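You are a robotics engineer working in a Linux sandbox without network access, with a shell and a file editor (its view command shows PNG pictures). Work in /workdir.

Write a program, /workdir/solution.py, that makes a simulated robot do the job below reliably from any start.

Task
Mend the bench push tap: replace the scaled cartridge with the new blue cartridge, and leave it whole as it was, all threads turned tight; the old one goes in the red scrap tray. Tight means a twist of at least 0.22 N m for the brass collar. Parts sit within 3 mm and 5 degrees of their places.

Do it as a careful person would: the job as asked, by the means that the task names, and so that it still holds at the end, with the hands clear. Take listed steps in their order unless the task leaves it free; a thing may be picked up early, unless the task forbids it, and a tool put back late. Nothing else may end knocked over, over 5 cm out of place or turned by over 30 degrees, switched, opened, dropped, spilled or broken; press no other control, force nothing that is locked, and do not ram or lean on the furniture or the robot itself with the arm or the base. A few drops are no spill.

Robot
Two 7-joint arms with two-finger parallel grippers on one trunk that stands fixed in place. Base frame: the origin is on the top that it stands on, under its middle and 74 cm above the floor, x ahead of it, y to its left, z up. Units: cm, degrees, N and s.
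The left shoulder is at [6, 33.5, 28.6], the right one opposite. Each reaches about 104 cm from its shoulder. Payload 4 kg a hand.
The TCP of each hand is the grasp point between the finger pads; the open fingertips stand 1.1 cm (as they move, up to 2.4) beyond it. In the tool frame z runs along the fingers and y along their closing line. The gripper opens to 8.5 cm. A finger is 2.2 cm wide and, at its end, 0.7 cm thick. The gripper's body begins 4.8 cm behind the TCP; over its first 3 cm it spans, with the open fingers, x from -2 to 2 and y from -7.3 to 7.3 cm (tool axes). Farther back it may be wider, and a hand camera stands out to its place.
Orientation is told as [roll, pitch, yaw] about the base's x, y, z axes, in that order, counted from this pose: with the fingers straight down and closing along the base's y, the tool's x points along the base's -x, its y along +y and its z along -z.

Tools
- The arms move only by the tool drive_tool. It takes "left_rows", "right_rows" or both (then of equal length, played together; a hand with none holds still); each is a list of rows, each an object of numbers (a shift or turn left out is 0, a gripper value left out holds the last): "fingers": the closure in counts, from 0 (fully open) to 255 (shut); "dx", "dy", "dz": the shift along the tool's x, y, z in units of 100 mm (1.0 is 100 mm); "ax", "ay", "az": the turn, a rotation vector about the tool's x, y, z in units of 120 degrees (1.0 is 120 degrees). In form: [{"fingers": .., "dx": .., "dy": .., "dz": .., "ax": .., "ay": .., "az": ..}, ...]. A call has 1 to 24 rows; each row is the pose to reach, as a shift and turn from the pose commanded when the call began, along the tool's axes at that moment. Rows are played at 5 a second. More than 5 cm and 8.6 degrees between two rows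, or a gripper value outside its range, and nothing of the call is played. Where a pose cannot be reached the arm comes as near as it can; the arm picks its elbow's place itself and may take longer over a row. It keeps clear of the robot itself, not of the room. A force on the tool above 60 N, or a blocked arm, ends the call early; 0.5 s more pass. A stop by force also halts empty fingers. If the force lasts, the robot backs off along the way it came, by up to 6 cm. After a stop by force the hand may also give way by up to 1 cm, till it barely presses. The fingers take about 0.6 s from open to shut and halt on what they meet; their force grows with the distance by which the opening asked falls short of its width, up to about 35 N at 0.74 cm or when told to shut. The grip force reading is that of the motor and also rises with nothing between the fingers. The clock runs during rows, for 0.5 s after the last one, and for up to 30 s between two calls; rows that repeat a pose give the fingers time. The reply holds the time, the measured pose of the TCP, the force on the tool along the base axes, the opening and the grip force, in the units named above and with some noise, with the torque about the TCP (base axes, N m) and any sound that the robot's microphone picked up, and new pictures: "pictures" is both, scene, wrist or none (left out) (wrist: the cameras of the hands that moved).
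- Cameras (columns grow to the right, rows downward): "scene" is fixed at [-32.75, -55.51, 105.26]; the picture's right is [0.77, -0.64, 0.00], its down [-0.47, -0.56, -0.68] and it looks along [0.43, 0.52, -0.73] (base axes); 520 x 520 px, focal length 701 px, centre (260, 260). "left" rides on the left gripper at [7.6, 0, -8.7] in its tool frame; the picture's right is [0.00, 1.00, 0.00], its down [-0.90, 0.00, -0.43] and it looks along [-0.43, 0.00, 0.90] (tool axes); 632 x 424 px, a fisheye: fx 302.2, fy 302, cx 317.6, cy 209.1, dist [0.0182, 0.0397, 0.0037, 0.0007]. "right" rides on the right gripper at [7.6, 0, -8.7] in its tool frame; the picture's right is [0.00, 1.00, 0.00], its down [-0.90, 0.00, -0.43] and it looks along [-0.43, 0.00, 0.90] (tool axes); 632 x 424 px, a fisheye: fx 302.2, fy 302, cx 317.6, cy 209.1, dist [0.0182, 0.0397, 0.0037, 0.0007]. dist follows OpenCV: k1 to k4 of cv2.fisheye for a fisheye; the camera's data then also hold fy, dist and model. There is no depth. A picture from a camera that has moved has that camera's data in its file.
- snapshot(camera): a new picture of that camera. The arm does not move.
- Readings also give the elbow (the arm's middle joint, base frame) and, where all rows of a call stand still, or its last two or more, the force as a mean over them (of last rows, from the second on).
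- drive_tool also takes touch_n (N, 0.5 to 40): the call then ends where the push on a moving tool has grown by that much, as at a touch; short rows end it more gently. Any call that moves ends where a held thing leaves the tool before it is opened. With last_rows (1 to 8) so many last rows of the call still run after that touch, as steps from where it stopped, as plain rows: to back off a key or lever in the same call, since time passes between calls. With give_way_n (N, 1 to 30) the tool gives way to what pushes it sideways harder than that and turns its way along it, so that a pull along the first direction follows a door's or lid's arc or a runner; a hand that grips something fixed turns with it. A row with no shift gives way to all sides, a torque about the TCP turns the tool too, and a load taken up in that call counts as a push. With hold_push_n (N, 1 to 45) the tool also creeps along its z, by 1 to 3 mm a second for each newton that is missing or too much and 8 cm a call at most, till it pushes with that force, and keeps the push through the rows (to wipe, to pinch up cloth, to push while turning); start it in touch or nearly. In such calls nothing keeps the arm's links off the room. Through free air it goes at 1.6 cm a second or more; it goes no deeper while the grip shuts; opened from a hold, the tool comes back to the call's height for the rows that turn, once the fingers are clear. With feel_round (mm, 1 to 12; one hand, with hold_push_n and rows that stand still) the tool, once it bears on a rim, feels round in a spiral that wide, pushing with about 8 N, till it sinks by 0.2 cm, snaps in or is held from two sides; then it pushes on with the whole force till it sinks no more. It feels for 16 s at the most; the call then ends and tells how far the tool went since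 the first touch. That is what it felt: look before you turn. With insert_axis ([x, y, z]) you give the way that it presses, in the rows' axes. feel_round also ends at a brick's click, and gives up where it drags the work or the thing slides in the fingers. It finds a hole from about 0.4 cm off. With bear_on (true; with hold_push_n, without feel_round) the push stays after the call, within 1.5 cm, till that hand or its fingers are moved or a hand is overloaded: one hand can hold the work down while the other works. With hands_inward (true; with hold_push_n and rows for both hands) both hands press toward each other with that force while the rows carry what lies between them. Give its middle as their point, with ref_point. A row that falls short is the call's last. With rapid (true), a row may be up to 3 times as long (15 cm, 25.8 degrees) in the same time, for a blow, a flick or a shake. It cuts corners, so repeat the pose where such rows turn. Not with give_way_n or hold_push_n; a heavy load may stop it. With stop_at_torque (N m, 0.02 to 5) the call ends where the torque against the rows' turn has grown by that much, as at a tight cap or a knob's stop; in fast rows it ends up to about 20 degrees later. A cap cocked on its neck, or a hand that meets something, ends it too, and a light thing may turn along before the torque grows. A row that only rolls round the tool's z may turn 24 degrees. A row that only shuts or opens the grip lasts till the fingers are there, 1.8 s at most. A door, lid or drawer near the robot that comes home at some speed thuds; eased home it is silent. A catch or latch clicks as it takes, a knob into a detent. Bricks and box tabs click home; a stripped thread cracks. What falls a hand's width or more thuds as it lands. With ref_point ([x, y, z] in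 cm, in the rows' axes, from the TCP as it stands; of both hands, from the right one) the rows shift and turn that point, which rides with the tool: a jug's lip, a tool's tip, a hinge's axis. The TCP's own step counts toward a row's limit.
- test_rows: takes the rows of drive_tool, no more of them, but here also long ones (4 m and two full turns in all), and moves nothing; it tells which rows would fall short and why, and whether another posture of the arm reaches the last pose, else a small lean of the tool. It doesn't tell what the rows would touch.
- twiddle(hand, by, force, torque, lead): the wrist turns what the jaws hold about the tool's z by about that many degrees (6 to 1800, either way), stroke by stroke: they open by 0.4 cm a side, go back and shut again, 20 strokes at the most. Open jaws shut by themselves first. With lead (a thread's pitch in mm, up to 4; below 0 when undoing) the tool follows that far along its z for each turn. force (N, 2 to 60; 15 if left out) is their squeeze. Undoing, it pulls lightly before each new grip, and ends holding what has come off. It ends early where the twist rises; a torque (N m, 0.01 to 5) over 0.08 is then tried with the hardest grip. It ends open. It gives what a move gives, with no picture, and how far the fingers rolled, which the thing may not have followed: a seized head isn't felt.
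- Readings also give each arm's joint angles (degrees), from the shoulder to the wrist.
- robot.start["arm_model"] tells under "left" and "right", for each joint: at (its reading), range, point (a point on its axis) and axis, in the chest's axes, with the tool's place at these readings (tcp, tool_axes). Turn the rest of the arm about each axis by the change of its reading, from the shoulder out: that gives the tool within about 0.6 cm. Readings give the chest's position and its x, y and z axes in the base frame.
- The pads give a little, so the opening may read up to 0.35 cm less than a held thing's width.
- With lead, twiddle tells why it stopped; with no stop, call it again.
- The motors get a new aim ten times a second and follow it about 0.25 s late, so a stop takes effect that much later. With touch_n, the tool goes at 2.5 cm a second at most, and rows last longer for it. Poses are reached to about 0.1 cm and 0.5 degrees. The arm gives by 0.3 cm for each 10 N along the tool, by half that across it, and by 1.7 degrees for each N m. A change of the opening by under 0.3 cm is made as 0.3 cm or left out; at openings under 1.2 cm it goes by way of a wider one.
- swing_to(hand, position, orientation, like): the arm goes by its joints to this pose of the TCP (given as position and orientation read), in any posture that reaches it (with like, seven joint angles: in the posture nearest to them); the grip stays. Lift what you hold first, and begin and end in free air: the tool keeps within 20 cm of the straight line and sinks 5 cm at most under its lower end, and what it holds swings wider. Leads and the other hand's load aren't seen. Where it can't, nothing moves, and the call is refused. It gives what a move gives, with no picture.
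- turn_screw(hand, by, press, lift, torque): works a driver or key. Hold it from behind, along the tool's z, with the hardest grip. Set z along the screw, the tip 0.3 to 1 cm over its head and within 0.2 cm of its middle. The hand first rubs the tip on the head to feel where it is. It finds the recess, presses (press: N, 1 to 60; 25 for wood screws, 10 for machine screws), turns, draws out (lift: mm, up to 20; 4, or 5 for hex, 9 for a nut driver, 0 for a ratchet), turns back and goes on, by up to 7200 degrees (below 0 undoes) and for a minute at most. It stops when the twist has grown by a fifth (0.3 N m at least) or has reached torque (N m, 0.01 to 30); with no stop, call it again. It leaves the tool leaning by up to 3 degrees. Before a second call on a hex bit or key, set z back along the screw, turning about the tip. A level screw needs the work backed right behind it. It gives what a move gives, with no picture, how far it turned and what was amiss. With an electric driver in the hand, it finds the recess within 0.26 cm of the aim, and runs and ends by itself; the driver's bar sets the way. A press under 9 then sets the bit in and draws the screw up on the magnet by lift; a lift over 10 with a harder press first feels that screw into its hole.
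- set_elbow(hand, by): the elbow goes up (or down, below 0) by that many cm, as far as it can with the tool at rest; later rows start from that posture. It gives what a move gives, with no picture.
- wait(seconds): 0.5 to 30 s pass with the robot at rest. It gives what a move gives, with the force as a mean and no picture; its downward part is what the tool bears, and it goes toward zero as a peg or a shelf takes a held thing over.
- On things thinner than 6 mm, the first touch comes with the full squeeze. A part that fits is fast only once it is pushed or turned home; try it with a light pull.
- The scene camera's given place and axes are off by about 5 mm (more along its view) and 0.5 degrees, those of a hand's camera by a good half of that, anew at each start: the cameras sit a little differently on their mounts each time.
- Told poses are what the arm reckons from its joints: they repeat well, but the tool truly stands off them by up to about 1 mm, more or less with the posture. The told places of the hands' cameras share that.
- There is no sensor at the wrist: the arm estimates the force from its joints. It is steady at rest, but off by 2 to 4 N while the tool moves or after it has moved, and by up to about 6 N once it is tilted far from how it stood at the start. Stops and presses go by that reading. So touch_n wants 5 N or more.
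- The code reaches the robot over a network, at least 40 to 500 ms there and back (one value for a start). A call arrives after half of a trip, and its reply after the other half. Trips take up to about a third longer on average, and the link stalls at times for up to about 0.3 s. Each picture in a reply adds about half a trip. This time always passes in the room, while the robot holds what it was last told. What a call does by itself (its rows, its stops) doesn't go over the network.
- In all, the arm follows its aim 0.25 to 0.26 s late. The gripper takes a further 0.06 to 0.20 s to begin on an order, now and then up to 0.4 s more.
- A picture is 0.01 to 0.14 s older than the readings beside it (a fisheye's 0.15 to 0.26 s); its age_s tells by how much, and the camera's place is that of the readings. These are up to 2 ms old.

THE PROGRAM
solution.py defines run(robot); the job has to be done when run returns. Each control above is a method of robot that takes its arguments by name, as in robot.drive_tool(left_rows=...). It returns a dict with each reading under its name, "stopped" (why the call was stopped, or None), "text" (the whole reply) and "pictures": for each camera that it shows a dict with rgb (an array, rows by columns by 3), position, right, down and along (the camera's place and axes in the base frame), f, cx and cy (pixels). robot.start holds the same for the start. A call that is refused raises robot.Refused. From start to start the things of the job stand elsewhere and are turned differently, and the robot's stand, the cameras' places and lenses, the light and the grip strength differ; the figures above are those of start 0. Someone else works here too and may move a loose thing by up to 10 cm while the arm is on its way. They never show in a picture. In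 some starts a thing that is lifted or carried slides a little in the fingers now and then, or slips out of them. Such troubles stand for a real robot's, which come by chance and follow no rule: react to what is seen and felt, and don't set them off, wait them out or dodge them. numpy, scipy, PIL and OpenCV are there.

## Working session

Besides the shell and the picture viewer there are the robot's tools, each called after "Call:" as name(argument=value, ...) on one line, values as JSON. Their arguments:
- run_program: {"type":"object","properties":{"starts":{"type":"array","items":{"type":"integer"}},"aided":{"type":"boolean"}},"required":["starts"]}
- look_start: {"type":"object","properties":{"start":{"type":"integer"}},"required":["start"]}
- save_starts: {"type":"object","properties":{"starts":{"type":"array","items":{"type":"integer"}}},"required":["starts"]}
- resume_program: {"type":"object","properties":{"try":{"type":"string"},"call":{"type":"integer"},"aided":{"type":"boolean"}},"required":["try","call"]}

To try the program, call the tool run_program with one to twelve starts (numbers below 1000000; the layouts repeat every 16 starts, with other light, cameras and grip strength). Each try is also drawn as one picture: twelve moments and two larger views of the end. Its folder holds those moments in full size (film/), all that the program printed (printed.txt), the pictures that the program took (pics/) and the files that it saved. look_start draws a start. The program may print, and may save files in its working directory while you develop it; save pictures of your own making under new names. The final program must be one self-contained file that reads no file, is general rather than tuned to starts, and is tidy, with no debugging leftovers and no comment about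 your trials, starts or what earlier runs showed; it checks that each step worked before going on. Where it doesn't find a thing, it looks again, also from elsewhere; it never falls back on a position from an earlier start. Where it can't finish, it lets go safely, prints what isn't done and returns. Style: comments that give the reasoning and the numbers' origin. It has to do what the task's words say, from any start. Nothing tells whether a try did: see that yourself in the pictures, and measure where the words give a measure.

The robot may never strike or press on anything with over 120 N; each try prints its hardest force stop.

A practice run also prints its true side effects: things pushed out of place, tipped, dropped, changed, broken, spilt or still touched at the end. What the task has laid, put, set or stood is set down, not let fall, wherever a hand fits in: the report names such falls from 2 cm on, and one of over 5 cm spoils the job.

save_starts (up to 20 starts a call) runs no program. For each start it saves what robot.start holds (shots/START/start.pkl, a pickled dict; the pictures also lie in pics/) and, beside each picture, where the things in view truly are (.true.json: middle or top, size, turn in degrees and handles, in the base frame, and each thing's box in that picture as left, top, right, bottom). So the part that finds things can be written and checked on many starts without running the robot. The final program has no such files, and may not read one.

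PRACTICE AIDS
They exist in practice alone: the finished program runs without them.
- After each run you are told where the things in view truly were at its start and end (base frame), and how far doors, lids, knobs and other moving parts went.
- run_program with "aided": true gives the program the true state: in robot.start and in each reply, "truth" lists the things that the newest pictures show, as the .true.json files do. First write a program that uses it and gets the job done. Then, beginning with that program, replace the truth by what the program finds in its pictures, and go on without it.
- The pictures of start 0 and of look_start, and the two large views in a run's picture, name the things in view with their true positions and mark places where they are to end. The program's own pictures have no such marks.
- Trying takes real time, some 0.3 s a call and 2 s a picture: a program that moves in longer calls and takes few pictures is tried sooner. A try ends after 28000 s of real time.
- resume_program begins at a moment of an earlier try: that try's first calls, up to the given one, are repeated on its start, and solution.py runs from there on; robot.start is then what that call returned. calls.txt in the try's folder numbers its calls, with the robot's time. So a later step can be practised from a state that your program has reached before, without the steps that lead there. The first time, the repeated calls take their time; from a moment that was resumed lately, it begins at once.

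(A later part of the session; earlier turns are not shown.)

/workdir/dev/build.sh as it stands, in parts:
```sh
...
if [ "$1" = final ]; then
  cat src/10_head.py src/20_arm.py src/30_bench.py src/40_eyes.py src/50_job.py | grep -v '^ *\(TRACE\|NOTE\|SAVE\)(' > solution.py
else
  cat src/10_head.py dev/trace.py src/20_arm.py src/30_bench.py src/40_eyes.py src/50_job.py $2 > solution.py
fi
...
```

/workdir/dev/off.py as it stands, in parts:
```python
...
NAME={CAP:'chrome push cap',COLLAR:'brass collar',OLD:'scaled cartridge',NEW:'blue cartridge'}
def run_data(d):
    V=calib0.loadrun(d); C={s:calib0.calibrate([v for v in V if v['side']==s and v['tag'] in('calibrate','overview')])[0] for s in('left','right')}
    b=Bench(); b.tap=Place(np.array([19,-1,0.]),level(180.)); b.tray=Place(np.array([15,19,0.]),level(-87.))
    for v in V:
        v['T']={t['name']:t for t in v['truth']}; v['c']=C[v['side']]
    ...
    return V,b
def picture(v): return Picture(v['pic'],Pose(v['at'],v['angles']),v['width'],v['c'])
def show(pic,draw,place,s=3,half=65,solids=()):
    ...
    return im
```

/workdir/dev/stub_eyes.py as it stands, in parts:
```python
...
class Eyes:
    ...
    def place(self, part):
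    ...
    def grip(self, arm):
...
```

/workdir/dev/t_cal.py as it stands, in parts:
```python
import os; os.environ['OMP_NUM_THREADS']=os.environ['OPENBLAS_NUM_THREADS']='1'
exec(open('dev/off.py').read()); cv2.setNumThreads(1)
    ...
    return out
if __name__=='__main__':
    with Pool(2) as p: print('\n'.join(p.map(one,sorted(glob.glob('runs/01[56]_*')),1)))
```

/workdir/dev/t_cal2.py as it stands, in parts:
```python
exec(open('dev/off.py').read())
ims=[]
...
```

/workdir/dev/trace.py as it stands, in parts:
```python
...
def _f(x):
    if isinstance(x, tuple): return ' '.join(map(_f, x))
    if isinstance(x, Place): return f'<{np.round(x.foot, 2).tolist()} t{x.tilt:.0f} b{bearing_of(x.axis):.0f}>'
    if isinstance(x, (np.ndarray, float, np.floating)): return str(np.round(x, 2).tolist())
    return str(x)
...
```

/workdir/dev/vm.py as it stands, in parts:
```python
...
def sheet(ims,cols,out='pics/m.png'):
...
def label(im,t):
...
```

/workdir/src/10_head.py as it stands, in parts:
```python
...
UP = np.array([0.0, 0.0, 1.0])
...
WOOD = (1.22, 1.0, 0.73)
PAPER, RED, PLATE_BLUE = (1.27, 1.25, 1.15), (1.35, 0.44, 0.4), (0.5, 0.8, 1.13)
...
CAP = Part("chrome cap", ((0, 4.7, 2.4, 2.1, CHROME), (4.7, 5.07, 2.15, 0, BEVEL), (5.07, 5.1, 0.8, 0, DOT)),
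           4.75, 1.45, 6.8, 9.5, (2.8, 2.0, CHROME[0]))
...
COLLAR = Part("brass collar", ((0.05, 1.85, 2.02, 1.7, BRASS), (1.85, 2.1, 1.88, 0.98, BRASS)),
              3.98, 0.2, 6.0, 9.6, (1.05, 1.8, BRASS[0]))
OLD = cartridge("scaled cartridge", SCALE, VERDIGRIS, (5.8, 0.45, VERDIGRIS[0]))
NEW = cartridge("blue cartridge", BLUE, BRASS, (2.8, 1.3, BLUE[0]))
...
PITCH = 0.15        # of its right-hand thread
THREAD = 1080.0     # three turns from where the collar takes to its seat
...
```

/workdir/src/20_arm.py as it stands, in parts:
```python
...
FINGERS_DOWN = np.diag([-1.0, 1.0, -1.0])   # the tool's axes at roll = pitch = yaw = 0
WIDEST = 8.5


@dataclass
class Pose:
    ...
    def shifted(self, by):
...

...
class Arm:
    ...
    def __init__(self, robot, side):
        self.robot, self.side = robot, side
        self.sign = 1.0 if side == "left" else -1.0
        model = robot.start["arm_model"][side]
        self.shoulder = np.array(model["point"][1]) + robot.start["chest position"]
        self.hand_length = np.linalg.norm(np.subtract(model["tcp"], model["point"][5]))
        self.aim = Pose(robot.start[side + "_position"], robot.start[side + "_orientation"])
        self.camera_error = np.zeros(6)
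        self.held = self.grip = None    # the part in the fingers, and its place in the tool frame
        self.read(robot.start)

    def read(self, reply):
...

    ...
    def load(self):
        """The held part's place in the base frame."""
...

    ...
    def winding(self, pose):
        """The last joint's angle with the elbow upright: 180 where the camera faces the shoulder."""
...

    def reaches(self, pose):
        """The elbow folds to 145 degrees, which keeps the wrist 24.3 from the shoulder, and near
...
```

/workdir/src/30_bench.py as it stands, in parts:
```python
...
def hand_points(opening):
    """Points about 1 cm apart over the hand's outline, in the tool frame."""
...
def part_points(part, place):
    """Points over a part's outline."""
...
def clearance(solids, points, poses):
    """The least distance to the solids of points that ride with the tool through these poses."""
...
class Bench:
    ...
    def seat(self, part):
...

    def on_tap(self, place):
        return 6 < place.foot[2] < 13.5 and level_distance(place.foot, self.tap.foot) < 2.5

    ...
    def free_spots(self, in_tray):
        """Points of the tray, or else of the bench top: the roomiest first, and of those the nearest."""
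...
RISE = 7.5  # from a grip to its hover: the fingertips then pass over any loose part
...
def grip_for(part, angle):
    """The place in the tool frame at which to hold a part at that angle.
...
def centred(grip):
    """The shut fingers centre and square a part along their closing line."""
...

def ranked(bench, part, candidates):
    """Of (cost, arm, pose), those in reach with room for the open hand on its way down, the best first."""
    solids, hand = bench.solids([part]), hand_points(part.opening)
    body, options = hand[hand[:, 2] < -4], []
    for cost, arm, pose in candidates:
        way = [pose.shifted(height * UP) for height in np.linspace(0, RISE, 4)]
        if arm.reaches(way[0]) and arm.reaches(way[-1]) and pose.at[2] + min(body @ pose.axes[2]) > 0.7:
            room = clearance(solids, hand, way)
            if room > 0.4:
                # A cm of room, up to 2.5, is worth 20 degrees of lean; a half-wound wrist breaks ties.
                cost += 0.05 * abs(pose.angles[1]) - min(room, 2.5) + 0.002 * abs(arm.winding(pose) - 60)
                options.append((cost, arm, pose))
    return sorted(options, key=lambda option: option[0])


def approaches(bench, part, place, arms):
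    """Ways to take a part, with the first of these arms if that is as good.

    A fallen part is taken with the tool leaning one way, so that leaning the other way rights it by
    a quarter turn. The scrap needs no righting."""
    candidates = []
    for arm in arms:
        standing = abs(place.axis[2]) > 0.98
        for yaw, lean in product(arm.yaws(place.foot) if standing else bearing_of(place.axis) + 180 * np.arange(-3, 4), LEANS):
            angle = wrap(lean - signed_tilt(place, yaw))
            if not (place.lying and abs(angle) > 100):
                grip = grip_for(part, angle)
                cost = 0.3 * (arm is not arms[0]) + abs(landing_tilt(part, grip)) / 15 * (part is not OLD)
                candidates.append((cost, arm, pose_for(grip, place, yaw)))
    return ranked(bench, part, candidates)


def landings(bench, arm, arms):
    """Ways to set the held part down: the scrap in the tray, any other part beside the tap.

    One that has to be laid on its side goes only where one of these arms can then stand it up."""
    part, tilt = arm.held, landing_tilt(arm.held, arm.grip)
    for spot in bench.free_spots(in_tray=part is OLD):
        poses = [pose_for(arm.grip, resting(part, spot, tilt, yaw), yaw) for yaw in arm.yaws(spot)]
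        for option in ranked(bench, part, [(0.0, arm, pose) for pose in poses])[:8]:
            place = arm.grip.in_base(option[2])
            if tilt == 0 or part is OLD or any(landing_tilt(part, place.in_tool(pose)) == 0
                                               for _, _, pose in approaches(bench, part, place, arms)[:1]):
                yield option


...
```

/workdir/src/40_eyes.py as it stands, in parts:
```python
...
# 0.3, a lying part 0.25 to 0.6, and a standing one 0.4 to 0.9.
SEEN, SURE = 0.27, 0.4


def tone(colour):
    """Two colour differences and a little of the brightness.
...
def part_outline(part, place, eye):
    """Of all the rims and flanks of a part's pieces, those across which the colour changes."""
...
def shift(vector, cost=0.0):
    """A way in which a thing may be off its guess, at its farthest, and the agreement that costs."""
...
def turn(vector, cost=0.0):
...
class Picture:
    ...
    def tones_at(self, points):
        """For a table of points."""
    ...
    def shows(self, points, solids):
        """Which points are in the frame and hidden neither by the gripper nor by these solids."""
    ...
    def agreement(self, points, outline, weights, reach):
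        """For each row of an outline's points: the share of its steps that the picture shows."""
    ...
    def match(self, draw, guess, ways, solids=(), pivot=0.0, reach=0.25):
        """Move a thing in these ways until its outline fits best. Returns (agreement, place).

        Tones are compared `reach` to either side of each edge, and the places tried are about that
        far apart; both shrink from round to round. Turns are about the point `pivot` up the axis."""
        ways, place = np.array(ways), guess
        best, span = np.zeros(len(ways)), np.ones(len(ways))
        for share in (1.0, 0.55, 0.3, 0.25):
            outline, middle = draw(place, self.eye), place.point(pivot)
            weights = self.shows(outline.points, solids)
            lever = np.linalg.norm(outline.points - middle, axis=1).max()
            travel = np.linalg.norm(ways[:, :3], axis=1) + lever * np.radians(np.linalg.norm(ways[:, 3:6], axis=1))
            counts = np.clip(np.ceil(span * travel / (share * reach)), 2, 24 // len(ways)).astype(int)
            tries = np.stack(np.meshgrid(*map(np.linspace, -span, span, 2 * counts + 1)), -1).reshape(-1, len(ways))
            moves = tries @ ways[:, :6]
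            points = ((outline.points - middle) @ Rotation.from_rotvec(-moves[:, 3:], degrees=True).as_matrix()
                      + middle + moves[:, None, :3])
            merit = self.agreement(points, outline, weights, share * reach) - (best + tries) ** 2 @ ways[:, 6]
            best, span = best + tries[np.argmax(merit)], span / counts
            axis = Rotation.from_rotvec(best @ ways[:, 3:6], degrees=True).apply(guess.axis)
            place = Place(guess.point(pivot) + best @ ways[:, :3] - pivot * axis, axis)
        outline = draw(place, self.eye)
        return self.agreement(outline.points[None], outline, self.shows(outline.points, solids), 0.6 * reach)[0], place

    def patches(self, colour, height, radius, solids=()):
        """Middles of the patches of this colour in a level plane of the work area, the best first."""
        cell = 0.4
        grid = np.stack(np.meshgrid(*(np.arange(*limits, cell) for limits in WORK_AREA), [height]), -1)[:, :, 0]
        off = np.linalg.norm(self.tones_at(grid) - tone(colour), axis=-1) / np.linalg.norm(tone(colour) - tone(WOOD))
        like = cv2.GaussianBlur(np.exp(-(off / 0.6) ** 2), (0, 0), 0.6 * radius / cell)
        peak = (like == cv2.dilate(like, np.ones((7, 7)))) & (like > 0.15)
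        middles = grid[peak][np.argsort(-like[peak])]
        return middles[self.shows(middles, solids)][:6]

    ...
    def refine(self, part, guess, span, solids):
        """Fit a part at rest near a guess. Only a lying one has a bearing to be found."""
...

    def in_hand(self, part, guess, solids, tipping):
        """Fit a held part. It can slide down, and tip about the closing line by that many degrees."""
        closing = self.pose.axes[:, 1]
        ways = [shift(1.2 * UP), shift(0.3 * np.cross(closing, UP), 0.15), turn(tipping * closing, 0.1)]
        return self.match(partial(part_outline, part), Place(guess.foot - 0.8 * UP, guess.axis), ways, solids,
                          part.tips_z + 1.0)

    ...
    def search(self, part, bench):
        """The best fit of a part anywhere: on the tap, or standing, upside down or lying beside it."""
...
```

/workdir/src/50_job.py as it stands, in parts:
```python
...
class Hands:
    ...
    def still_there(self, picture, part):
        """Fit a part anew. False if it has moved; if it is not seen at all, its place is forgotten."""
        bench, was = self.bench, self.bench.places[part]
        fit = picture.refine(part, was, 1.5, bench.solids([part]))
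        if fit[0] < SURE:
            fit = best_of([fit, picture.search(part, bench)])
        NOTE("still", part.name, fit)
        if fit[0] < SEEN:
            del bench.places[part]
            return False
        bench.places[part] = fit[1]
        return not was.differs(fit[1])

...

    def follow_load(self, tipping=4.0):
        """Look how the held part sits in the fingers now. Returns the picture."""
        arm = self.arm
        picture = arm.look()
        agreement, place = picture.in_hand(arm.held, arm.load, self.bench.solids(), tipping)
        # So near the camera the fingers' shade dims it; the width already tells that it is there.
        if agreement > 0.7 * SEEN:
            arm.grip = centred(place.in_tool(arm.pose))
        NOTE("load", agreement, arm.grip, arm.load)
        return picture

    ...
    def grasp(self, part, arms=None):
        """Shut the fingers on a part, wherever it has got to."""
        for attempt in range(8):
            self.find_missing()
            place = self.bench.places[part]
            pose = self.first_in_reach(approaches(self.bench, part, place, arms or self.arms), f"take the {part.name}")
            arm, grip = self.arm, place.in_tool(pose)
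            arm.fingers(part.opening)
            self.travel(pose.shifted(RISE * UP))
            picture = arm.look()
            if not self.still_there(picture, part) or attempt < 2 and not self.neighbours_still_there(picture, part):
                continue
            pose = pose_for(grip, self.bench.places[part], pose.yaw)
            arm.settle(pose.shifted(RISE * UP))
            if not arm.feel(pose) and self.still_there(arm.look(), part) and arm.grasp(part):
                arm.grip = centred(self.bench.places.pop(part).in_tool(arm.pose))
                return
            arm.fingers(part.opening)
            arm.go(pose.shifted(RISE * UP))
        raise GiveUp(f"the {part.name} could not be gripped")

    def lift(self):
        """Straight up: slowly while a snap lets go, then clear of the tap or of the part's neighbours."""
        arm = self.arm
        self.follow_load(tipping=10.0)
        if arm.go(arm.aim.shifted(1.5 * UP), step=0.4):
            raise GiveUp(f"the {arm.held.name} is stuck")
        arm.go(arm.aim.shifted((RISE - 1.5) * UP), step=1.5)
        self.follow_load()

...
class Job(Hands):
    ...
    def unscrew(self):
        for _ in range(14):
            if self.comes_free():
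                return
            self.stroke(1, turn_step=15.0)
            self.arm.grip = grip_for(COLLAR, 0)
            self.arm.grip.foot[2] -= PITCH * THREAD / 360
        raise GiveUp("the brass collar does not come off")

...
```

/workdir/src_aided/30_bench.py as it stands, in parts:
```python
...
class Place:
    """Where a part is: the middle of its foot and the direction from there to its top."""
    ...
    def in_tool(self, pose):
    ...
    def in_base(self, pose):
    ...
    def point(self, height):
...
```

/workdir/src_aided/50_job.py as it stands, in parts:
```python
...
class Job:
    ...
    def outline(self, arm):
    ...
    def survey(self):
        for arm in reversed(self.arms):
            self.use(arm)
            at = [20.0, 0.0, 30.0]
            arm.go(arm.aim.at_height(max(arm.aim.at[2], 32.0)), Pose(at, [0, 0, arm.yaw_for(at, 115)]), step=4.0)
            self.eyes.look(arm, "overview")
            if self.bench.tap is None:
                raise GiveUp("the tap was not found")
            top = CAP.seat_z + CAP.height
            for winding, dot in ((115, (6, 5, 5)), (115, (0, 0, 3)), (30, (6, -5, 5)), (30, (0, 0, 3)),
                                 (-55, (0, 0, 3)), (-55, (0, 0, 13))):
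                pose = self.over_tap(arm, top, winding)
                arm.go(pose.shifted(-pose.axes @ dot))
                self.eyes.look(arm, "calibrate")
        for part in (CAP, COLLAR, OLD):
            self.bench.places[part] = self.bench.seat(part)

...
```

Call:
run_program(starts=[2,13], aided=true)

```text
start 2: the program ran to its end; ended at 333 s after 218 calls; force stops 0; side effects: none; picture: runs/019_start2/film.png
truly, at the start (base frame, cm): blue cartridge middle [7.8, 3.8, 3.2], turned -44.0 degrees; chrome push cap middle [19.0, -1.0, 12.1], turned -90.0 degrees; scrap top [15.0, 19.0, 0.4], turned -87.0 degrees; push tap leaflet middle [36.0, -4.8, 13.3], turned -86.0 degrees
truly, at the end (base frame, cm): blue cartridge middle [7.8, 3.8, 3.2], turned -44.0 degrees; brass collar middle [7.9, -10.0, 1.1], turned -42.0 degrees; chrome push cap middle [19.1, -14.0, 2.6], turned -95.0 degrees; scaled cartridge middle [15.3, 19.0, 3.6], turned -47.0 degrees; scrap top [15.0, 19.0, 0.4], turned -87.0 degrees; dispenser tank body middle [18.5, -51.0, 7.6], turned -90.0 degrees; dispenser leaflet middle [38.9, -66.0, 13.3], turned -90.0 degrees
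Stopped: there is no way to take the blue cartridge. Not done: fit the blue cartridge; screw the brass collar tight; press the chrome cap on.

start 13: the program ran to its end; ended at 685 s after 354 calls; force stops 0; side effects: none; picture: runs/019_start13/film.png
truly, at the start (base frame, cm): blue cartridge middle [23.2, -8.2, 3.2], turned -98.0 degrees; chrome push cap middle [19.0, -1.0, 12.1], turned -90.0 degrees; scrap top [15.0, 19.0, 0.4], turned -87.0 degrees; push tap leaflet middle [37.8, 0.8, 13.3], turned -94.0 degrees; red scrap tray middle [15.0, 19.0, 1.6], turned -87.0 degrees
truly, at the end (base frame, cm): chrome push cap middle [19.0, -1.0, 12.1], turned -129.0 degrees; scaled cartridge middle [15.0, 17.9, 3.6], turned -78.0 degrees; scrap top [15.0, 19.0, 0.4], turned -87.0 degrees; dispenser tank body middle [18.5, -51.0, 7.6], turned -90.0 degrees; dispenser leaflet middle [38.9, -66.0, 13.3], turned -90.0 degrees
The tap is mended.
```

```bash
cd /workdir; grep "note" runs/019_start13/log.txt | cut -c1-170 | grep -v "tray shows" | sed 's/^   note //' | head -120
```

```text
seek tap 0.69 <[18.99, -1.16, 0.0] t90 b180>
calibrated [0.07, -0.09, 0.09, -0.31, 0.04, -0.12] <[19.04, -1.05, 0.0] t90 b180> <[28.27, 1.38, 0.0] t90 b-5>
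calibrated [-0.03, -0.06, -0.62, 0.09, 0.12, -0.27] <[18.89, -0.91, 0.0] t90 b180> <[28.27, 1.38, 0.0] t90 b-5>
seek red scrap tray 0.84 <[14.8, 19.2, 0.0] t90 b93>
seek blue cartridge 0.4000000059604645 <[23.15, -8.03, 0.0] t0 b0>
seek blue cartridge 0.4099999964237213 <[23.17, -8.03, 0.0] t0 b0>
take the chrome cap left [18.89, -0.91, 13.05] [0.0, 0.0, 50.36] -1.38
still chrome cap 0.8199999928474426 <[18.92, -0.91, 9.5] t0 b0>
still blue cartridge 0.47999998927116394 <[23.08, -8.06, 0.0] t0 b0>
still chrome cap 0.5899999737739563 <[18.95, -0.91, 9.5] t0 b0>
load 0.5199999809265137 <[0.05, 0.0, 3.62] t179 b-180> <[18.9, -0.95, 9.42] t1 b57>
load 0.5199999809265137 <[0.05, -0.0, 3.64] t179 b-180> <[18.85, -0.95, 16.89] t1 b44>
set the chrome cap down left [15.99, -14.0, 3.64] [0.0, -0.83, 41.76] -2.46
load 0.5699999928474426 <[0.03, -0.0, 3.72] t179 b180> <[16.01, -13.99, 7.43] t0 b5>
load 0.5199999809265137 <[0.02, 0.0, 3.68] t179 b180> <[15.99, -14.08, -0.12] t0 b27>
still chrome cap 0.9100000262260437 <[15.92, -14.04, 0.0] t0 b0>
take the brass collar left [18.89, -0.91, 12.01] [0.0, 0.0, 50.36] -0.88
still brass collar 0.6200000047683716 <[18.89, -0.88, 9.6] t0 b0>
still blue cartridge 0.47999998927116394 <[23.11, -8.03, 0.0] t0 b0>
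still chrome cap 0.7900000214576721 <[15.95, -13.98, 0.0] t0 b0>
still brass collar 0.5699999928474426 <[18.92, -0.88, 9.6] t0 b0>
load 0.38999998569488525 <[0.03, 0.0, 1.89] t179 b-180> <[19.01, -1.02, 10.19] t2 b127>
load 0.4099999964237213 <[-0.03, -0.0, 1.91] t179 b-180> <[18.88, -0.89, 17.68] t1 b126>
set the brass collar down left [6.97, -10.06, 1.91] [0.0, -1.25, 61.17] -0.82
load 0.550000011920929 <[-0.08, 0.0, 2.05] t179 b180> <[7.02, -9.97, 7.37] t0 b178>
still chrome cap 0.800000011920929 <[15.89, -14.04, 0.0] t0 b0>
load 0.6100000143051147 <[-0.12, -0.0, 2.1] t180 b-180> <[7.0, -10.1, 0.18] t0 b-119>
still brass collar 0.6299999952316284 <[6.96, -9.94, 0.0] t0 b0>
take the scaled cartridge right [18.89, -0.91, 13.73] [0.0, 0.0, -51.54] -0.67
still scaled cartridge 0.5400000214576721 <[19.1, -1.07, 7.4] t0 b0>
still blue cartridge 0.4699999988079071 <[23.27, -8.28, 0.0] t0 b0>
still chrome cap 0.800000011920929 <[16.07, -14.23, 0.0] t0 b0>
still brass collar 0.46000000834465027 <[7.06, -10.29, 0.0] t0 b0>
still scaled cartridge 0.44999998807907104 <[19.07, -1.07, 7.4] t0 b0>
load 0.3499999940395355 <[0.05, 0.0, 6.43] t179 b180> <[19.04, -1.03, 7.38] t1 b-34>
load 0.33000001311302185 <[0.09, -0.0, 6.42] t179 b180> <[19.04, -1.07, 14.81] t1 b-34>
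set the scaled cartridge down right [15.03, 17.98, 6.82] [0.0, -0.52, -39.9] -2.4
load 0.27000001072883606 <[0.19, -0.0, 6.32] t179 b180> <[14.85, 18.01, 8.02] t1 b-23>
tray 0.81 <[15.03, 18.97, 0.0] t90 b93>
load 0.36000001430511475 <[0.23, -0.0, 6.31] t178 b180> <[14.86, 18.03, 0.51] t0 b-40>
still scaled cartridge 0.4699999988079071 <[15.03, 17.83, 0.4] t0 b0>
tray 0.83 <[14.96, 18.97, 0.0] t90 b93>
take the blue cartridge right [23.27, -8.28, 6.33] [0.0, 0.0, -94.33] -2.44
still blue cartridge 0.6000000238418579 <[23.24, -8.28, 0.0] t0 b0>
still blue cartridge 0.5799999833106995 <[23.24, -8.28, 0.0] t0 b0>
load 0.5 <[-0.04, 0.0, 6.38] t179 b-0> <[23.16, -8.37, -0.02] t1 b68>
load 0.6200000047683716 <[-0.06, 0.0, 6.43] t179 b-0> <[23.2, -8.38, 7.45] t1 b68>
load 0.5600000023841858 <[-0.0, 0.0, 6.45] t179 b0> <[18.98, -1.08, 13.38] t0 b-12>
load 0.33000001311302185 <[0.06, 0.0, 6.47] t180 b0> <[19.03, -1.01, 7.28] t0 b21>
left on tap blue cartridge 0.49000000953674316 <[19.04, -1.04, 7.23] t0 b-90>
take the brass collar left [7.21, -10.43, 2.57] [0.0, -10.0, 136.24] -0.89
still brass collar 0.6100000143051147 <[6.9, -9.94, 0.0] t0 b0>
still brass collar 0.5099999904632568 <[7.0, -10.04, 0.0] t0 b0>
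load 0.5199999809265137 <[0.35, 0.0, 2.62] t168 b180> <[6.99, -10.05, 0.01] t2 b130>
load 0.6200000047683716 <[0.31, -0.0, 2.68] t169 b180> <[6.91, -9.98, 7.44] t1 b119>
load 0.6399999856948853 <[0.35, 0.0, 2.78] t170 b180> <[18.83, -0.91, 16.07] t1 b177>
load 0.5799999833106995 <[0.35, -0.0, 2.68] t170 b-180> <[19.01, -0.94, 9.99] t0 b138>
left on tap brass collar 0.6700000166893005 <[18.89, -0.91, 10.09] t0 b90>
take the brass collar left [18.89, -0.91, 12.46] [0.0, 0.0, 50.36] -1.25
still brass collar 0.6499999761581421 <[18.85, -0.88, 10.05] t0 b0>
still chrome cap 0.7599999904632568 <[15.92, -13.98, 0.0] t0 b0>
still brass collar 0.6200000047683716 <[18.92, -0.88, 10.05] t0 b0>
turned 299.92 False
turned 450.29 False
turned 600.55 False
turned 750.61 False
turned 900.87 False
turned 1050.63 False
turned 1097.6 True
turned 1114.16 True
left on tap brass collar 0.6100000143051147 <[18.89, -0.91, 9.63] t0 b-90>
take the chrome cap left [15.92, -13.98, 3.55] [0.0, 0.0, 41.67] -2.5
still chrome cap 0.8899999856948853 <[15.89, -14.07, 0.0] t0 b0>
still chrome cap 0.6899999976158142 <[15.89, -14.07, 0.0] t0 b0>
load 0.5899999737739563 <[0.06, 0.0, 3.72] t178 b180> <[15.81, -14.04, -0.17] t2 b45>
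load 0.550000011920929 <[0.04, -0.0, 3.65] t179 b-180> <[15.86, -14.09, 7.43] t1 b52>
load 0.49000000953674316 <[0.02, -0.0, 3.73] t179 b-180> <[18.91, -0.89, 16.15] t1 b-152>
load 0.49000000953674316 <[0.05, 0.0, 3.66] t179 b180> <[18.95, -0.97, 9.4] t0 b10>
left on tap chrome cap 0.6100000143051147 <[18.89, -0.91, 9.5] t0 b0>
```

```bash
cd /workdir; grep "note" runs/019_start2/log.txt | cut -c1-170 | sed 's/^   note //' | tail -12; grep -h "note take blue" runs/014_start2/*.txt; tail -5 runs/019_start2/calls.txt | cut -c1-200
```

```text
load 0.28999999165534973 <[0.39, 0.0, 6.28] t177 b-180> <[14.83, 19.01, 8.02] t1 b-9>
tray shows 0.82
tray 0.85 <[15.12, 18.89, 0.0] t90 b94>
load 0.3799999952316284 <[0.43, -0.0, 6.24] t177 b180> <[14.88, 18.98, 0.52] t0 b88>
still scaled cartridge 0.49000000953674316 <[15.22, 18.84, 0.4] t0 b0>
tray shows 0.94
tray 0.89 <[15.12, 18.89, 0.0] t90 b93>
take the blue cartridge left [7.9, 3.82, 6.49] [0.0, 10.0, 64.08] 0.02
still blue cartridge 0.5099999904632568 <[7.8, 3.92, 0.0] t0 b0>
tray shows 0.41
still brass collar 0.6499999761581421 <[7.95, -9.9, 0.0] t0 b0>
still blue cartridge 0.38999998569488525 <[15.67, -5.09, 1.72] t84 b0>
   note take blue cartridge left [7.9  4.02 6.5 ] [ 0.   10.   64.11] -0.11
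214 320.2 s wait
215 320.3 s snapshot
216 326.7 s drive_tool
217 327.9 s drive_tool
218 333.0 s drive_tool
```

```bash
cd /workdir; tail -12 runs/019_start2/log.txt | cut -c1-220; ls runs/019_start2/v*.pkl | tail -2; python dev/vm.py $(ls runs/019_start2/v*.pkl | tail -2) -c 2
```

```text
   note still blue cartridge 0.5099999904632568 <[7.8, 3.92, 0.0] t0 b0>
   note tray shows 0.41
   note still brass collar 0.6499999761581421 <[7.95, -9.9, 0.0] t0 b0>
 313.6 l play  [8.03, 3.97, 14.12] [-0.1, 10.1, 64.1] F [1.7, -0.7, -0.1] Tz 0.15 w 3.83 j7 65.7 ez 69.91  
 314.5 l play  [8.0, 4.08, 14.02] [-0.1, 10.1, 64.2] F [1.8, -0.2, -0.9] Tz -0.02 w 3.83 j7 66.0 ez 69.9  
 315.3 l play  [7.91, 4.16, 14.0] [0.0, 10.1, 64.1] F [1.3, -0.4, -1.5] Tz 0.05 w 3.83 j7 65.8 ez 69.92  
 319.1 l play {'touch_n': 8.0} [7.88, 4.21, 6.46] [0.0, 10.1, 64.2] F [-0.1, 1.0, -3.1] Tz 0.08 w 3.83 j7 109.4 ez 66.51  
   shot 41 grasp {'blue': ([7.8, 3.8, 3.2], 0), 'brass': ([7.9, -10.0, 1.1], 0), 'chrome': ([19.1, -14.0, 2.6], 0), 'scaled': ([15.3, 19.0, 3.6], 0)}
   note still blue cartridge 0.38999998569488525 <[15.67, -5.09, 1.72] t84 b0>
 326.7 l fingers 3.8 [7.88, 4.19, 6.48] [0.0, 10.1, 64.1] F [0.1, 1.0, -3.0] Tz 0.07 w 3.83 j7 109.4 ez 66.51  
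 327.9 l play  [7.94, 4.16, 14.06] [0.0, 10.2, 64.2] F [1.0, 1.6, -1.4] Tz 0.09 w 3.83 j7 77.5 ez 69.22  
 333.0 l play  [31.98, 51.98, 45.02] [0.6, 0.2, 115.0] F [-1.3, 0.3, 0.2] Tz 0.1 w 3.83 j7 65.8 ez 65.79  
runs/019_start2/v040.pkl
runs/019_start2/v041.pkl
```

View /workdir/pics/m.png

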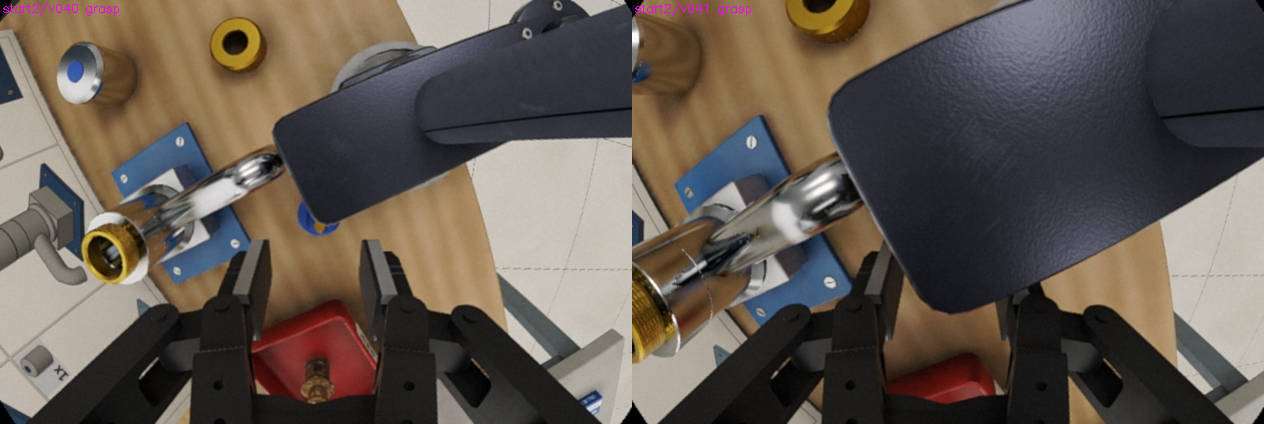

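```bash
cd /workdir; cat > dev/slides3.py <<'E'
import sys,pickle,glob,numpy as np
from scipy.spatial.transform import Rotation as R
FD=np.diag([-1.,1,-1]); N={'chrome cap':'chrome push cap'}; S={}
for d in sys.argv[1:]:
    first=None
    for f in sorted(glob.glob(d+'/v*.pkl')):
        v=pickle.load(open(f,'rb'))
        if not v['held']: first=None; continue
        t={t['name']:t for t in v['truth'] or []}.get(N.get(v['held'],v['held']))
        if t is None: continue
        A=R.from_euler('xyz',v['angles'],degrees=True).as_matrix()@FD
        c=A.T@(np.array(t['centre'])-v['at']); g=A.T@[0,0,-1.]; side=np.cross([0,1,0],g)
        if first is None: first=c; continue
        if abs((c-first)@g)<3: S.setdefault((v['held'],(c-first)@g>0.25),[]).append([(c-first)@side,t['tilt']])
for k,e in sorted(S.items()):
    e=np.array(e); print(k,len(e),'side mean %.2f sd %.2f max %.2f'%(e[:,0].mean(),e[:,0].std(),abs(e[:,0]).max()),'tilts',np.bincount(e[:,1].astype(int)))
E
python dev/slides3.py runs/01[456]_*
```

```text
('blue cartridge', np.False_) 48 side mean -0.00 sd 0.05 max 0.12 tilts [39  9]
('blue cartridge', np.True_) 9 side mean 0.00 sd 0.04 max 0.09 tilts [6 3]
('brass collar', np.False_) 97 side mean -0.00 sd 0.05 max 0.12 tilts [87 10]
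('brass collar', np.True_) 16 side mean 0.02 sd 0.06 max 0.15 tilts [15  1]
('chrome cap', np.False_) 108 side mean 0.01 sd 0.06 max 0.25 tilts [104   2   2]
('chrome cap', np.True_) 9 side mean -0.04 sd 0.04 max 0.09 tilts [1 2 3 0 1 2]
('scaled cartridge', np.False_) 48 side mean 0.01 sd 0.04 max 0.09 tilts [28 20]
('scaled cartridge', np.True_) 9 side mean 0.08 sd 0.08 max 0.21 tilts [7 2]
```

```bash
cd /workdir; python - <<'E'
s=open('src/40_eyes.py').read()
s=s.replace('''        off = np.linalg.norm(self.tones_at(grid) - tone(colour), axis=-1) / np.linalg.norm(tone(colour) - tone(WOOD))
        like = cv2.GaussianBlur(np.exp(-(off / 0.6) ** 2), (0, 0), 0.6 * radius / cell)
''','''        off, *others = (np.linalg.norm(self.tones_at(grid) - tone(known), axis=-1) for known in (colour, WOOD, PLATE_BLUE))
        like = np.exp(-(off / 0.6 / np.linalg.norm(tone(colour) - tone(WOOD))) ** 2) * (off <= np.min(others, axis=0))
        like = cv2.GaussianBlur(like, (0, 0), 0.6 * radius / cell)
''')
a=s.index('    def in_hand('); b=s.index('    def on_tap(')
s=s[:a]+'''    def in_hand(self, part, taken, solids):
        """Fit a held part, which may since have slid down by up to 2.4 cm and tipped by 5 degrees.

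        It does not move sideways, and a step that way looks much like a slide, so that costs more."""
        closing = self.pose.axes[:, 1]
        ways = [shift(1.4 * UP), shift(0.3 * np.cross(closing, UP), 0.3), turn(5 * closing, 0.15)]
        return self.match(partial(part_outline, part), Place(taken.foot - UP, taken.axis), ways, solids, part.tips_z + 1)

'''+s[b:]
s=s.replace('''        return self.agreement(outline.points[None], outline, self.shows(outline.points, solids), 0.6 * reach)[0], place
''','''        reach = 0.4 * reach + BLURPX * np.linalg.norm(place.foot - self.eye) / self.shot["f"]
        return self.agreement(outline.points[None], outline, self.shows(outline.points, solids), reach)[0], place
''').replace('SEEN, SURE = 0.27, 0.4\n','SEEN, SURE = 0.27, 0.4\nBLURPX = 1.2\n')
open('src/40_eyes.py','w').write(s)

s=open('src/20_arm.py').read()
s=s.replace('''        self.held = self.grip = None    # the part in the fingers, and its place in the tool frame
''','''        self.held = None    # the part in the fingers
        self.taken = self.grip = None   # its place in the tool frame when it was gripped, and now
''')
s=s.replace('WIDEST = 8.5\n','WIDEST = 8.5\nCAMERA = np.array([7.6, 0.0, -8.7])     # in the tool frame\n')
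open('src/20_arm.py','w').write(s)

s=open('src/30_bench.py').read()
a=s.index('def ranked('); b=s.index('def approaches(')
s=s[:a]+'''def ranked(bench, part, candidates, least_room=0.4):
    """Of (cost, arm, pose), those in reach with room for the open hand on its way down, the best first.

    A cm of room, up to 2.5, is worth 20 degrees of lean, and a clear view of the part from above
    or from close by a little less each. A half-wound wrist breaks ties."""
    solids, hand = bench.solids([part]), hand_points(part.opening)
    body, options = hand[hand[:, 2] < -4], []
    for cost, arm, pose in candidates:
        way = [pose.shifted(height * UP) for height in np.linspace(0, RISE, 4)]
        if arm.reaches(way[0]) and arm.reaches(way[-1]) and pose.at[2] + min(body @ pose.axes[2]) > 0.7:
            room = clearance(solids, hand, way)
            if room > least_room:
                for rise in (0 * UP, RISE * pose.axes[2]):
                    sight = np.linspace(CAMERA + rise, [0, 0, 2], 12)[:9]
                    cost += 0.8 * (clearance(solids, sight, [pose]) < 0.8)
                cost += 0.05 * abs(pose.angles[1]) - min(room, 2.5) + 0.002 * abs(arm.winding(pose) - 60)
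                options.append((cost, arm, pose))
    return sorted(options, key=lambda option: option[0])


'''+s[b:]
s=s.replace('''    for spot in bench.free_spots(in_tray=part is OLD):
''','''    for least_room, spot in product((2.0, 0.4), bench.free_spots(in_tray=part is OLD)):
''').replace('for pose in poses])[:8]:','for pose in poses], least_room)[:8]:')
open('src/30_bench.py','w').write(s)

s=open('src/50_job.py').read()
s=s.replace('''        fit = picture.refine(part, was, 1.5, bench.solids([part]))
''','''        solids = bench.solids([part])
        if picture.shows(part_points(part, was), solids).mean() < 0.2:
            return True
        fit = picture.refine(part, was, 1.5, solids)
''').replace('"""Fit a part anew. False if it has moved; if it is not seen at all, its place is forgotten."""','"""Fit a part anew, unless it is hidden. False if it has moved; if it is gone, its place is forgotten."""')
s=s.replace('def follow_load(self, tipping=4.0):','def follow_load(self):').replace('picture.in_hand(arm.held, arm.load, self.bench.solids(), tipping)','picture.in_hand(arm.held, arm.taken.in_base(arm.pose), self.bench.solids())')
s=s.replace('        self.follow_load(tipping=10.0)\n','')
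s=s.replace('arm.grip = centred(self.bench.places.pop','arm.taken = arm.grip = centred(self.bench.places.pop')
s=s.replace('''            self.arm.grip = grip_for(COLLAR, 0)
            self.arm.grip.foot[2] -= PITCH * THREAD / 360
''','''            free = Place(self.bench.seat(COLLAR).foot + PITCH * THREAD / 360 * UP, UP)
            self.arm.taken = self.arm.grip = centred(free.in_tool(self.arm.pose))
''')
open('src/50_job.py','w').write(s)
s=open('dev/trace.py').read().replace("return str(np.round(x, 2).tolist())","return str(np.round(np.float64(x), 2).tolist())")
open('dev/trace.py','w').write(s)
E
cat > dev/t_fp.py <<'E'
import os; os.environ['OMP_NUM_THREADS']=os.environ['OPENBLAS_NUM_THREADS']='1'
exec(open('dev/off.py').read()); cv2.setNumThreads(1)
from multiprocessing import Pool
ALL=[]
def best_of(fits): ALL[:]=list(fits); return max(ALL,key=lambda f:f[0],default=(0,None))
def scores(pic,part,pl,b):
    o=part_outline(part,pl,pic.eye); w=pic.shows(o.points,b.solids([part])); d=np.linalg.norm(pl.foot-pic.eye)/302
    return [float(pic.agreement(o.points[None],o,w,r)[0]) for r in (0.15,0.1+1.2*d,0.1+2*d,0.2+2*d)]
def one(d):
    V,b=run_data(d); out=[]; rng=np.random.default_rng(len(d)+int(d.split('start')[1]))
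    if '017' in d: jobs=[(v,p) for v in V if v['tag'].startswith('fallen') for p in NAME if v['tag'].endswith(p.name)]; jobs=[jobs[k] for k in rng.permutation(len(jobs))[:10]]
    else: jobs=[([v for v in V if v['tag']=='overview'][-1],NEW)]+[(v,p) for v in V if v['tag']=='after set scaled cartridge' or v['tag']=='after fit blue cartridge' for p in [list(NAME)[rng.integers(4)]]]
    for v,part in jobs:
        b.places={}
        for p in NAME:
            t=v['T'].get(NAME[p])
            if t and t['tilt']<5 and p is not part: b.places[p]=Place(np.array(t['centre'])-p.height/2*UP,UP)
        if v['tag']=='overview': b.places.update({p:b.seat(p) for p in(CAP,COLLAR,OLD)})
        t=v['T'].get(NAME[part]); pic=picture(v); pic.search(part,b); R={}
        for q,pl in ALL:
            e=99 if t is None else np.linalg.norm(pl.point(part.height/2)-t['centre'])
            k='true' if e<1 and abs(pl.tilt-t['tilt'])<30 else 'pose' if e<3.5 else 'false'
            if k not in R or q>R[k][0]: R[k]=(q,pl)
        out.append(dict(part=part.name,lying=t and 45<t['tilt']<135,id=f"{d[5:8]}.{d[14:]} {[id(x) for x in V].index(id(v))+1}",**{k:scores(pic,part,pl,b) for k,(q,pl) in R.items()},
            im='false' in R and label(show(pic,partial(part_outline,part),R['false'][1],2,45,solids=b.solids([part])),f"{part.name[:3]} {R['false'][0]:.2f} t{R['false'][1].tilt:.0f}")))
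    return out
if __name__=='__main__':
    with Pool(2) as p: res=sum(p.map(one,[d for d in sorted(glob.glob('runs/01[567]_start*')) if d!='runs/017_start4'],1),[])
    pickle.dump(res,open('/tmp/fp.pkl','wb'))
E
cat > dev/t_fp2.py <<'E'
import pickle,numpy as np,sys; sys.path.insert(0,'dev'); from vm import sheet
np.set_printoptions(precision=2,suppress=True,linewidth=200)
res=pickle.load(open('/tmp/fp.pkl','rb'))
for part in sorted({r['part'] for r in res}):
    for k,ly in (('true',False),('true',True),('false',None),('pose',None)):
        e=np.array([r[k] for r in res if r['part']==part and k in r and (ly is None or bool(r['lying'])==ly)])
        if len(e): print(part[:6],k,'lying' if ly else '',len(e),*( [np.percentile(e,p,axis=0) for p in ((0,20,50) if k=='true' else (100,90,50))]))
    print('  pose beats true:',[(r['id'],round(r['pose'][1],2),round(r['true'][1],2)) for r in res if r['part']==part and 'pose' in r and 'true' in r and r['pose'][1]>r['true'][1]])
sheet([r['im'] for r in sorted([r for r in res if 'false' in r],key=lambda r:-r['false'][1])[:16]],8)
E
time timeout 570 python dev/t_fp.py; python dev/t_fp2.py
```

```text
blue c true  24 [0.31 0.43 0.46 0.45] [0.41 0.59 0.66 0.67] [0.45 0.64 0.71 0.71]
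blue c true lying 10 [0.38 0.55 0.6  0.65] [0.42 0.57 0.67 0.72] [0.46 0.63 0.73 0.76]
blue c false  36 [0.27 0.38 0.47 0.52] [0.11 0.13 0.16 0.17] [0.05 0.06 0.07 0.08]
blue c pose  31 [0.41 0.55 0.64 0.69] [0.37 0.51 0.62 0.67] [0.32 0.45 0.53 0.59]
  pose beats true: []
brass  true  13 [0.21 0.27 0.33 0.35] [0.28 0.43 0.48 0.45] [0.35 0.51 0.58 0.6 ]
brass  true lying 3 [0.41 0.53 0.6  0.66] [0.42 0.56 0.63 0.69] [0.43 0.6  0.69 0.74]
brass  false  29 [0.34 0.44 0.56 0.63] [0.27 0.34 0.35 0.4 ] [0.21 0.27 0.32 0.32]
brass  pose  16 [0.67 0.77 0.83 0.81] [0.38 0.52 0.62 0.68] [0.28 0.44 0.52 0.57]
  pose beats true: [('017.0 22', 0.53, 0.44), ('017.3 23', 0.43, 0.42), ('017.7 22', 0.42, 0.38), ('017.7 42', 0.77, 0.51)]
chrome true  11 [0.48 0.6  0.65 0.64] [0.67 0.84 0.88 0.89] [0.7  0.86 0.9  0.91]
chrome true lying 7 [0.26 0.38 0.39 0.4 ] [0.31 0.39 0.46 0.44] [0.37 0.44 0.48 0.53]
chrome false  28 [0.36 0.39 0.4  0.41] [0.27 0.34 0.36 0.36] [0.18 0.24 0.28 0.3 ]
chrome pose  19 [0.47 0.53 0.58 0.61] [0.45 0.5  0.54 0.58] [0.29 0.41 0.47 0.48]
  pose beats true: []
scaled true  7 [0.3  0.35 0.37 0.36] [0.34 0.38 0.39 0.37] [0.35 0.4  0.42 0.42]
scaled true lying 15 [0.19 0.24 0.26 0.26] [0.25 0.34 0.37 0.37] [0.28 0.37 0.4  0.4 ]
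scaled false  25 [0.46 0.51 0.59 0.61] [0.43 0.47 0.51 0.51] [0.35 0.39 0.41 0.43]
scaled pose  22 [0.32 0.44 0.5  0.53] [0.3  0.4  0.43 0.44] [0.22 0.26 0.3  0.33]
  pose beats true: [('017.0 27', 0.28, 0.26), ('017.14 29', 0.4, 0.3), ('017.3 28', 0.35, 0.24), ('017.3 27', 0.44, 0.35)]
real	2m35.176s
user	4m18.953s
sys	0m17.572s
```

View /workdir/pics/m.png

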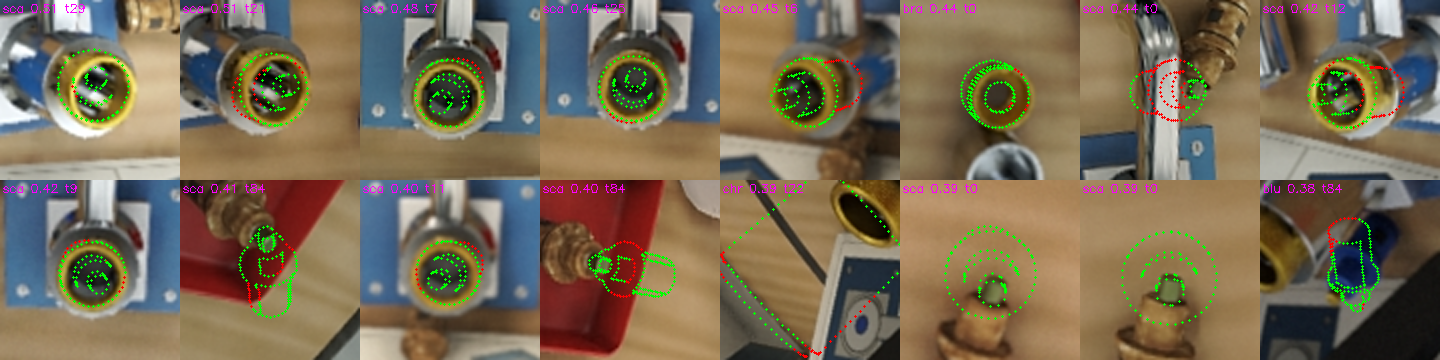

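```bash
cd /workdir; python - <<'E'
s=open('dev/t_fp.py').read()
a=s.index("        for q,pl in ALL:"); b=s.index("    return out")
s=s[:a]+'''        C=[]
        for q,pl in ALL:
            e=99 if t is None else np.linalg.norm(pl.point(part.height/2)-t['centre'])
            if q>0.12: C.append(('true' if e<1 and abs(pl.tilt-t['tilt'])<30 and (t['tilt']<45 or t['tilt']>135 or True) else 'pose' if e<3.5 else 'false',q,pl.foot,pl.axis))
        out.append(dict(part=part.name,tilt=t and t['tilt'],id=f"{d[5:8]}.{d[14:]} {[id(x) for x in V].index(id(v))+1}",v={k:v[k] for k in('pic','at','angles','width','c')},C=C,
            places={p.name:(pl.foot,pl.axis) for p,pl in b.places.items()},leaf=(b.leaflet.foot,b.leaflet.axis)))
'''+s[b:]
s=s.replace("rng.permutation(len(jobs))[:10]","rng.permutation(len(jobs))[:22]")
open('dev/t_fp.py','w').write(s)
E
time timeout 578 python dev/t_fp.py; ls -la /tmp/fp.pkl
```

```text
-rw-r--r-- 1 agent agent 127364110 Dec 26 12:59 /tmp/fp.pkl
real	3m29.436s
user	6m5.145s
sys	0m25.813s
```

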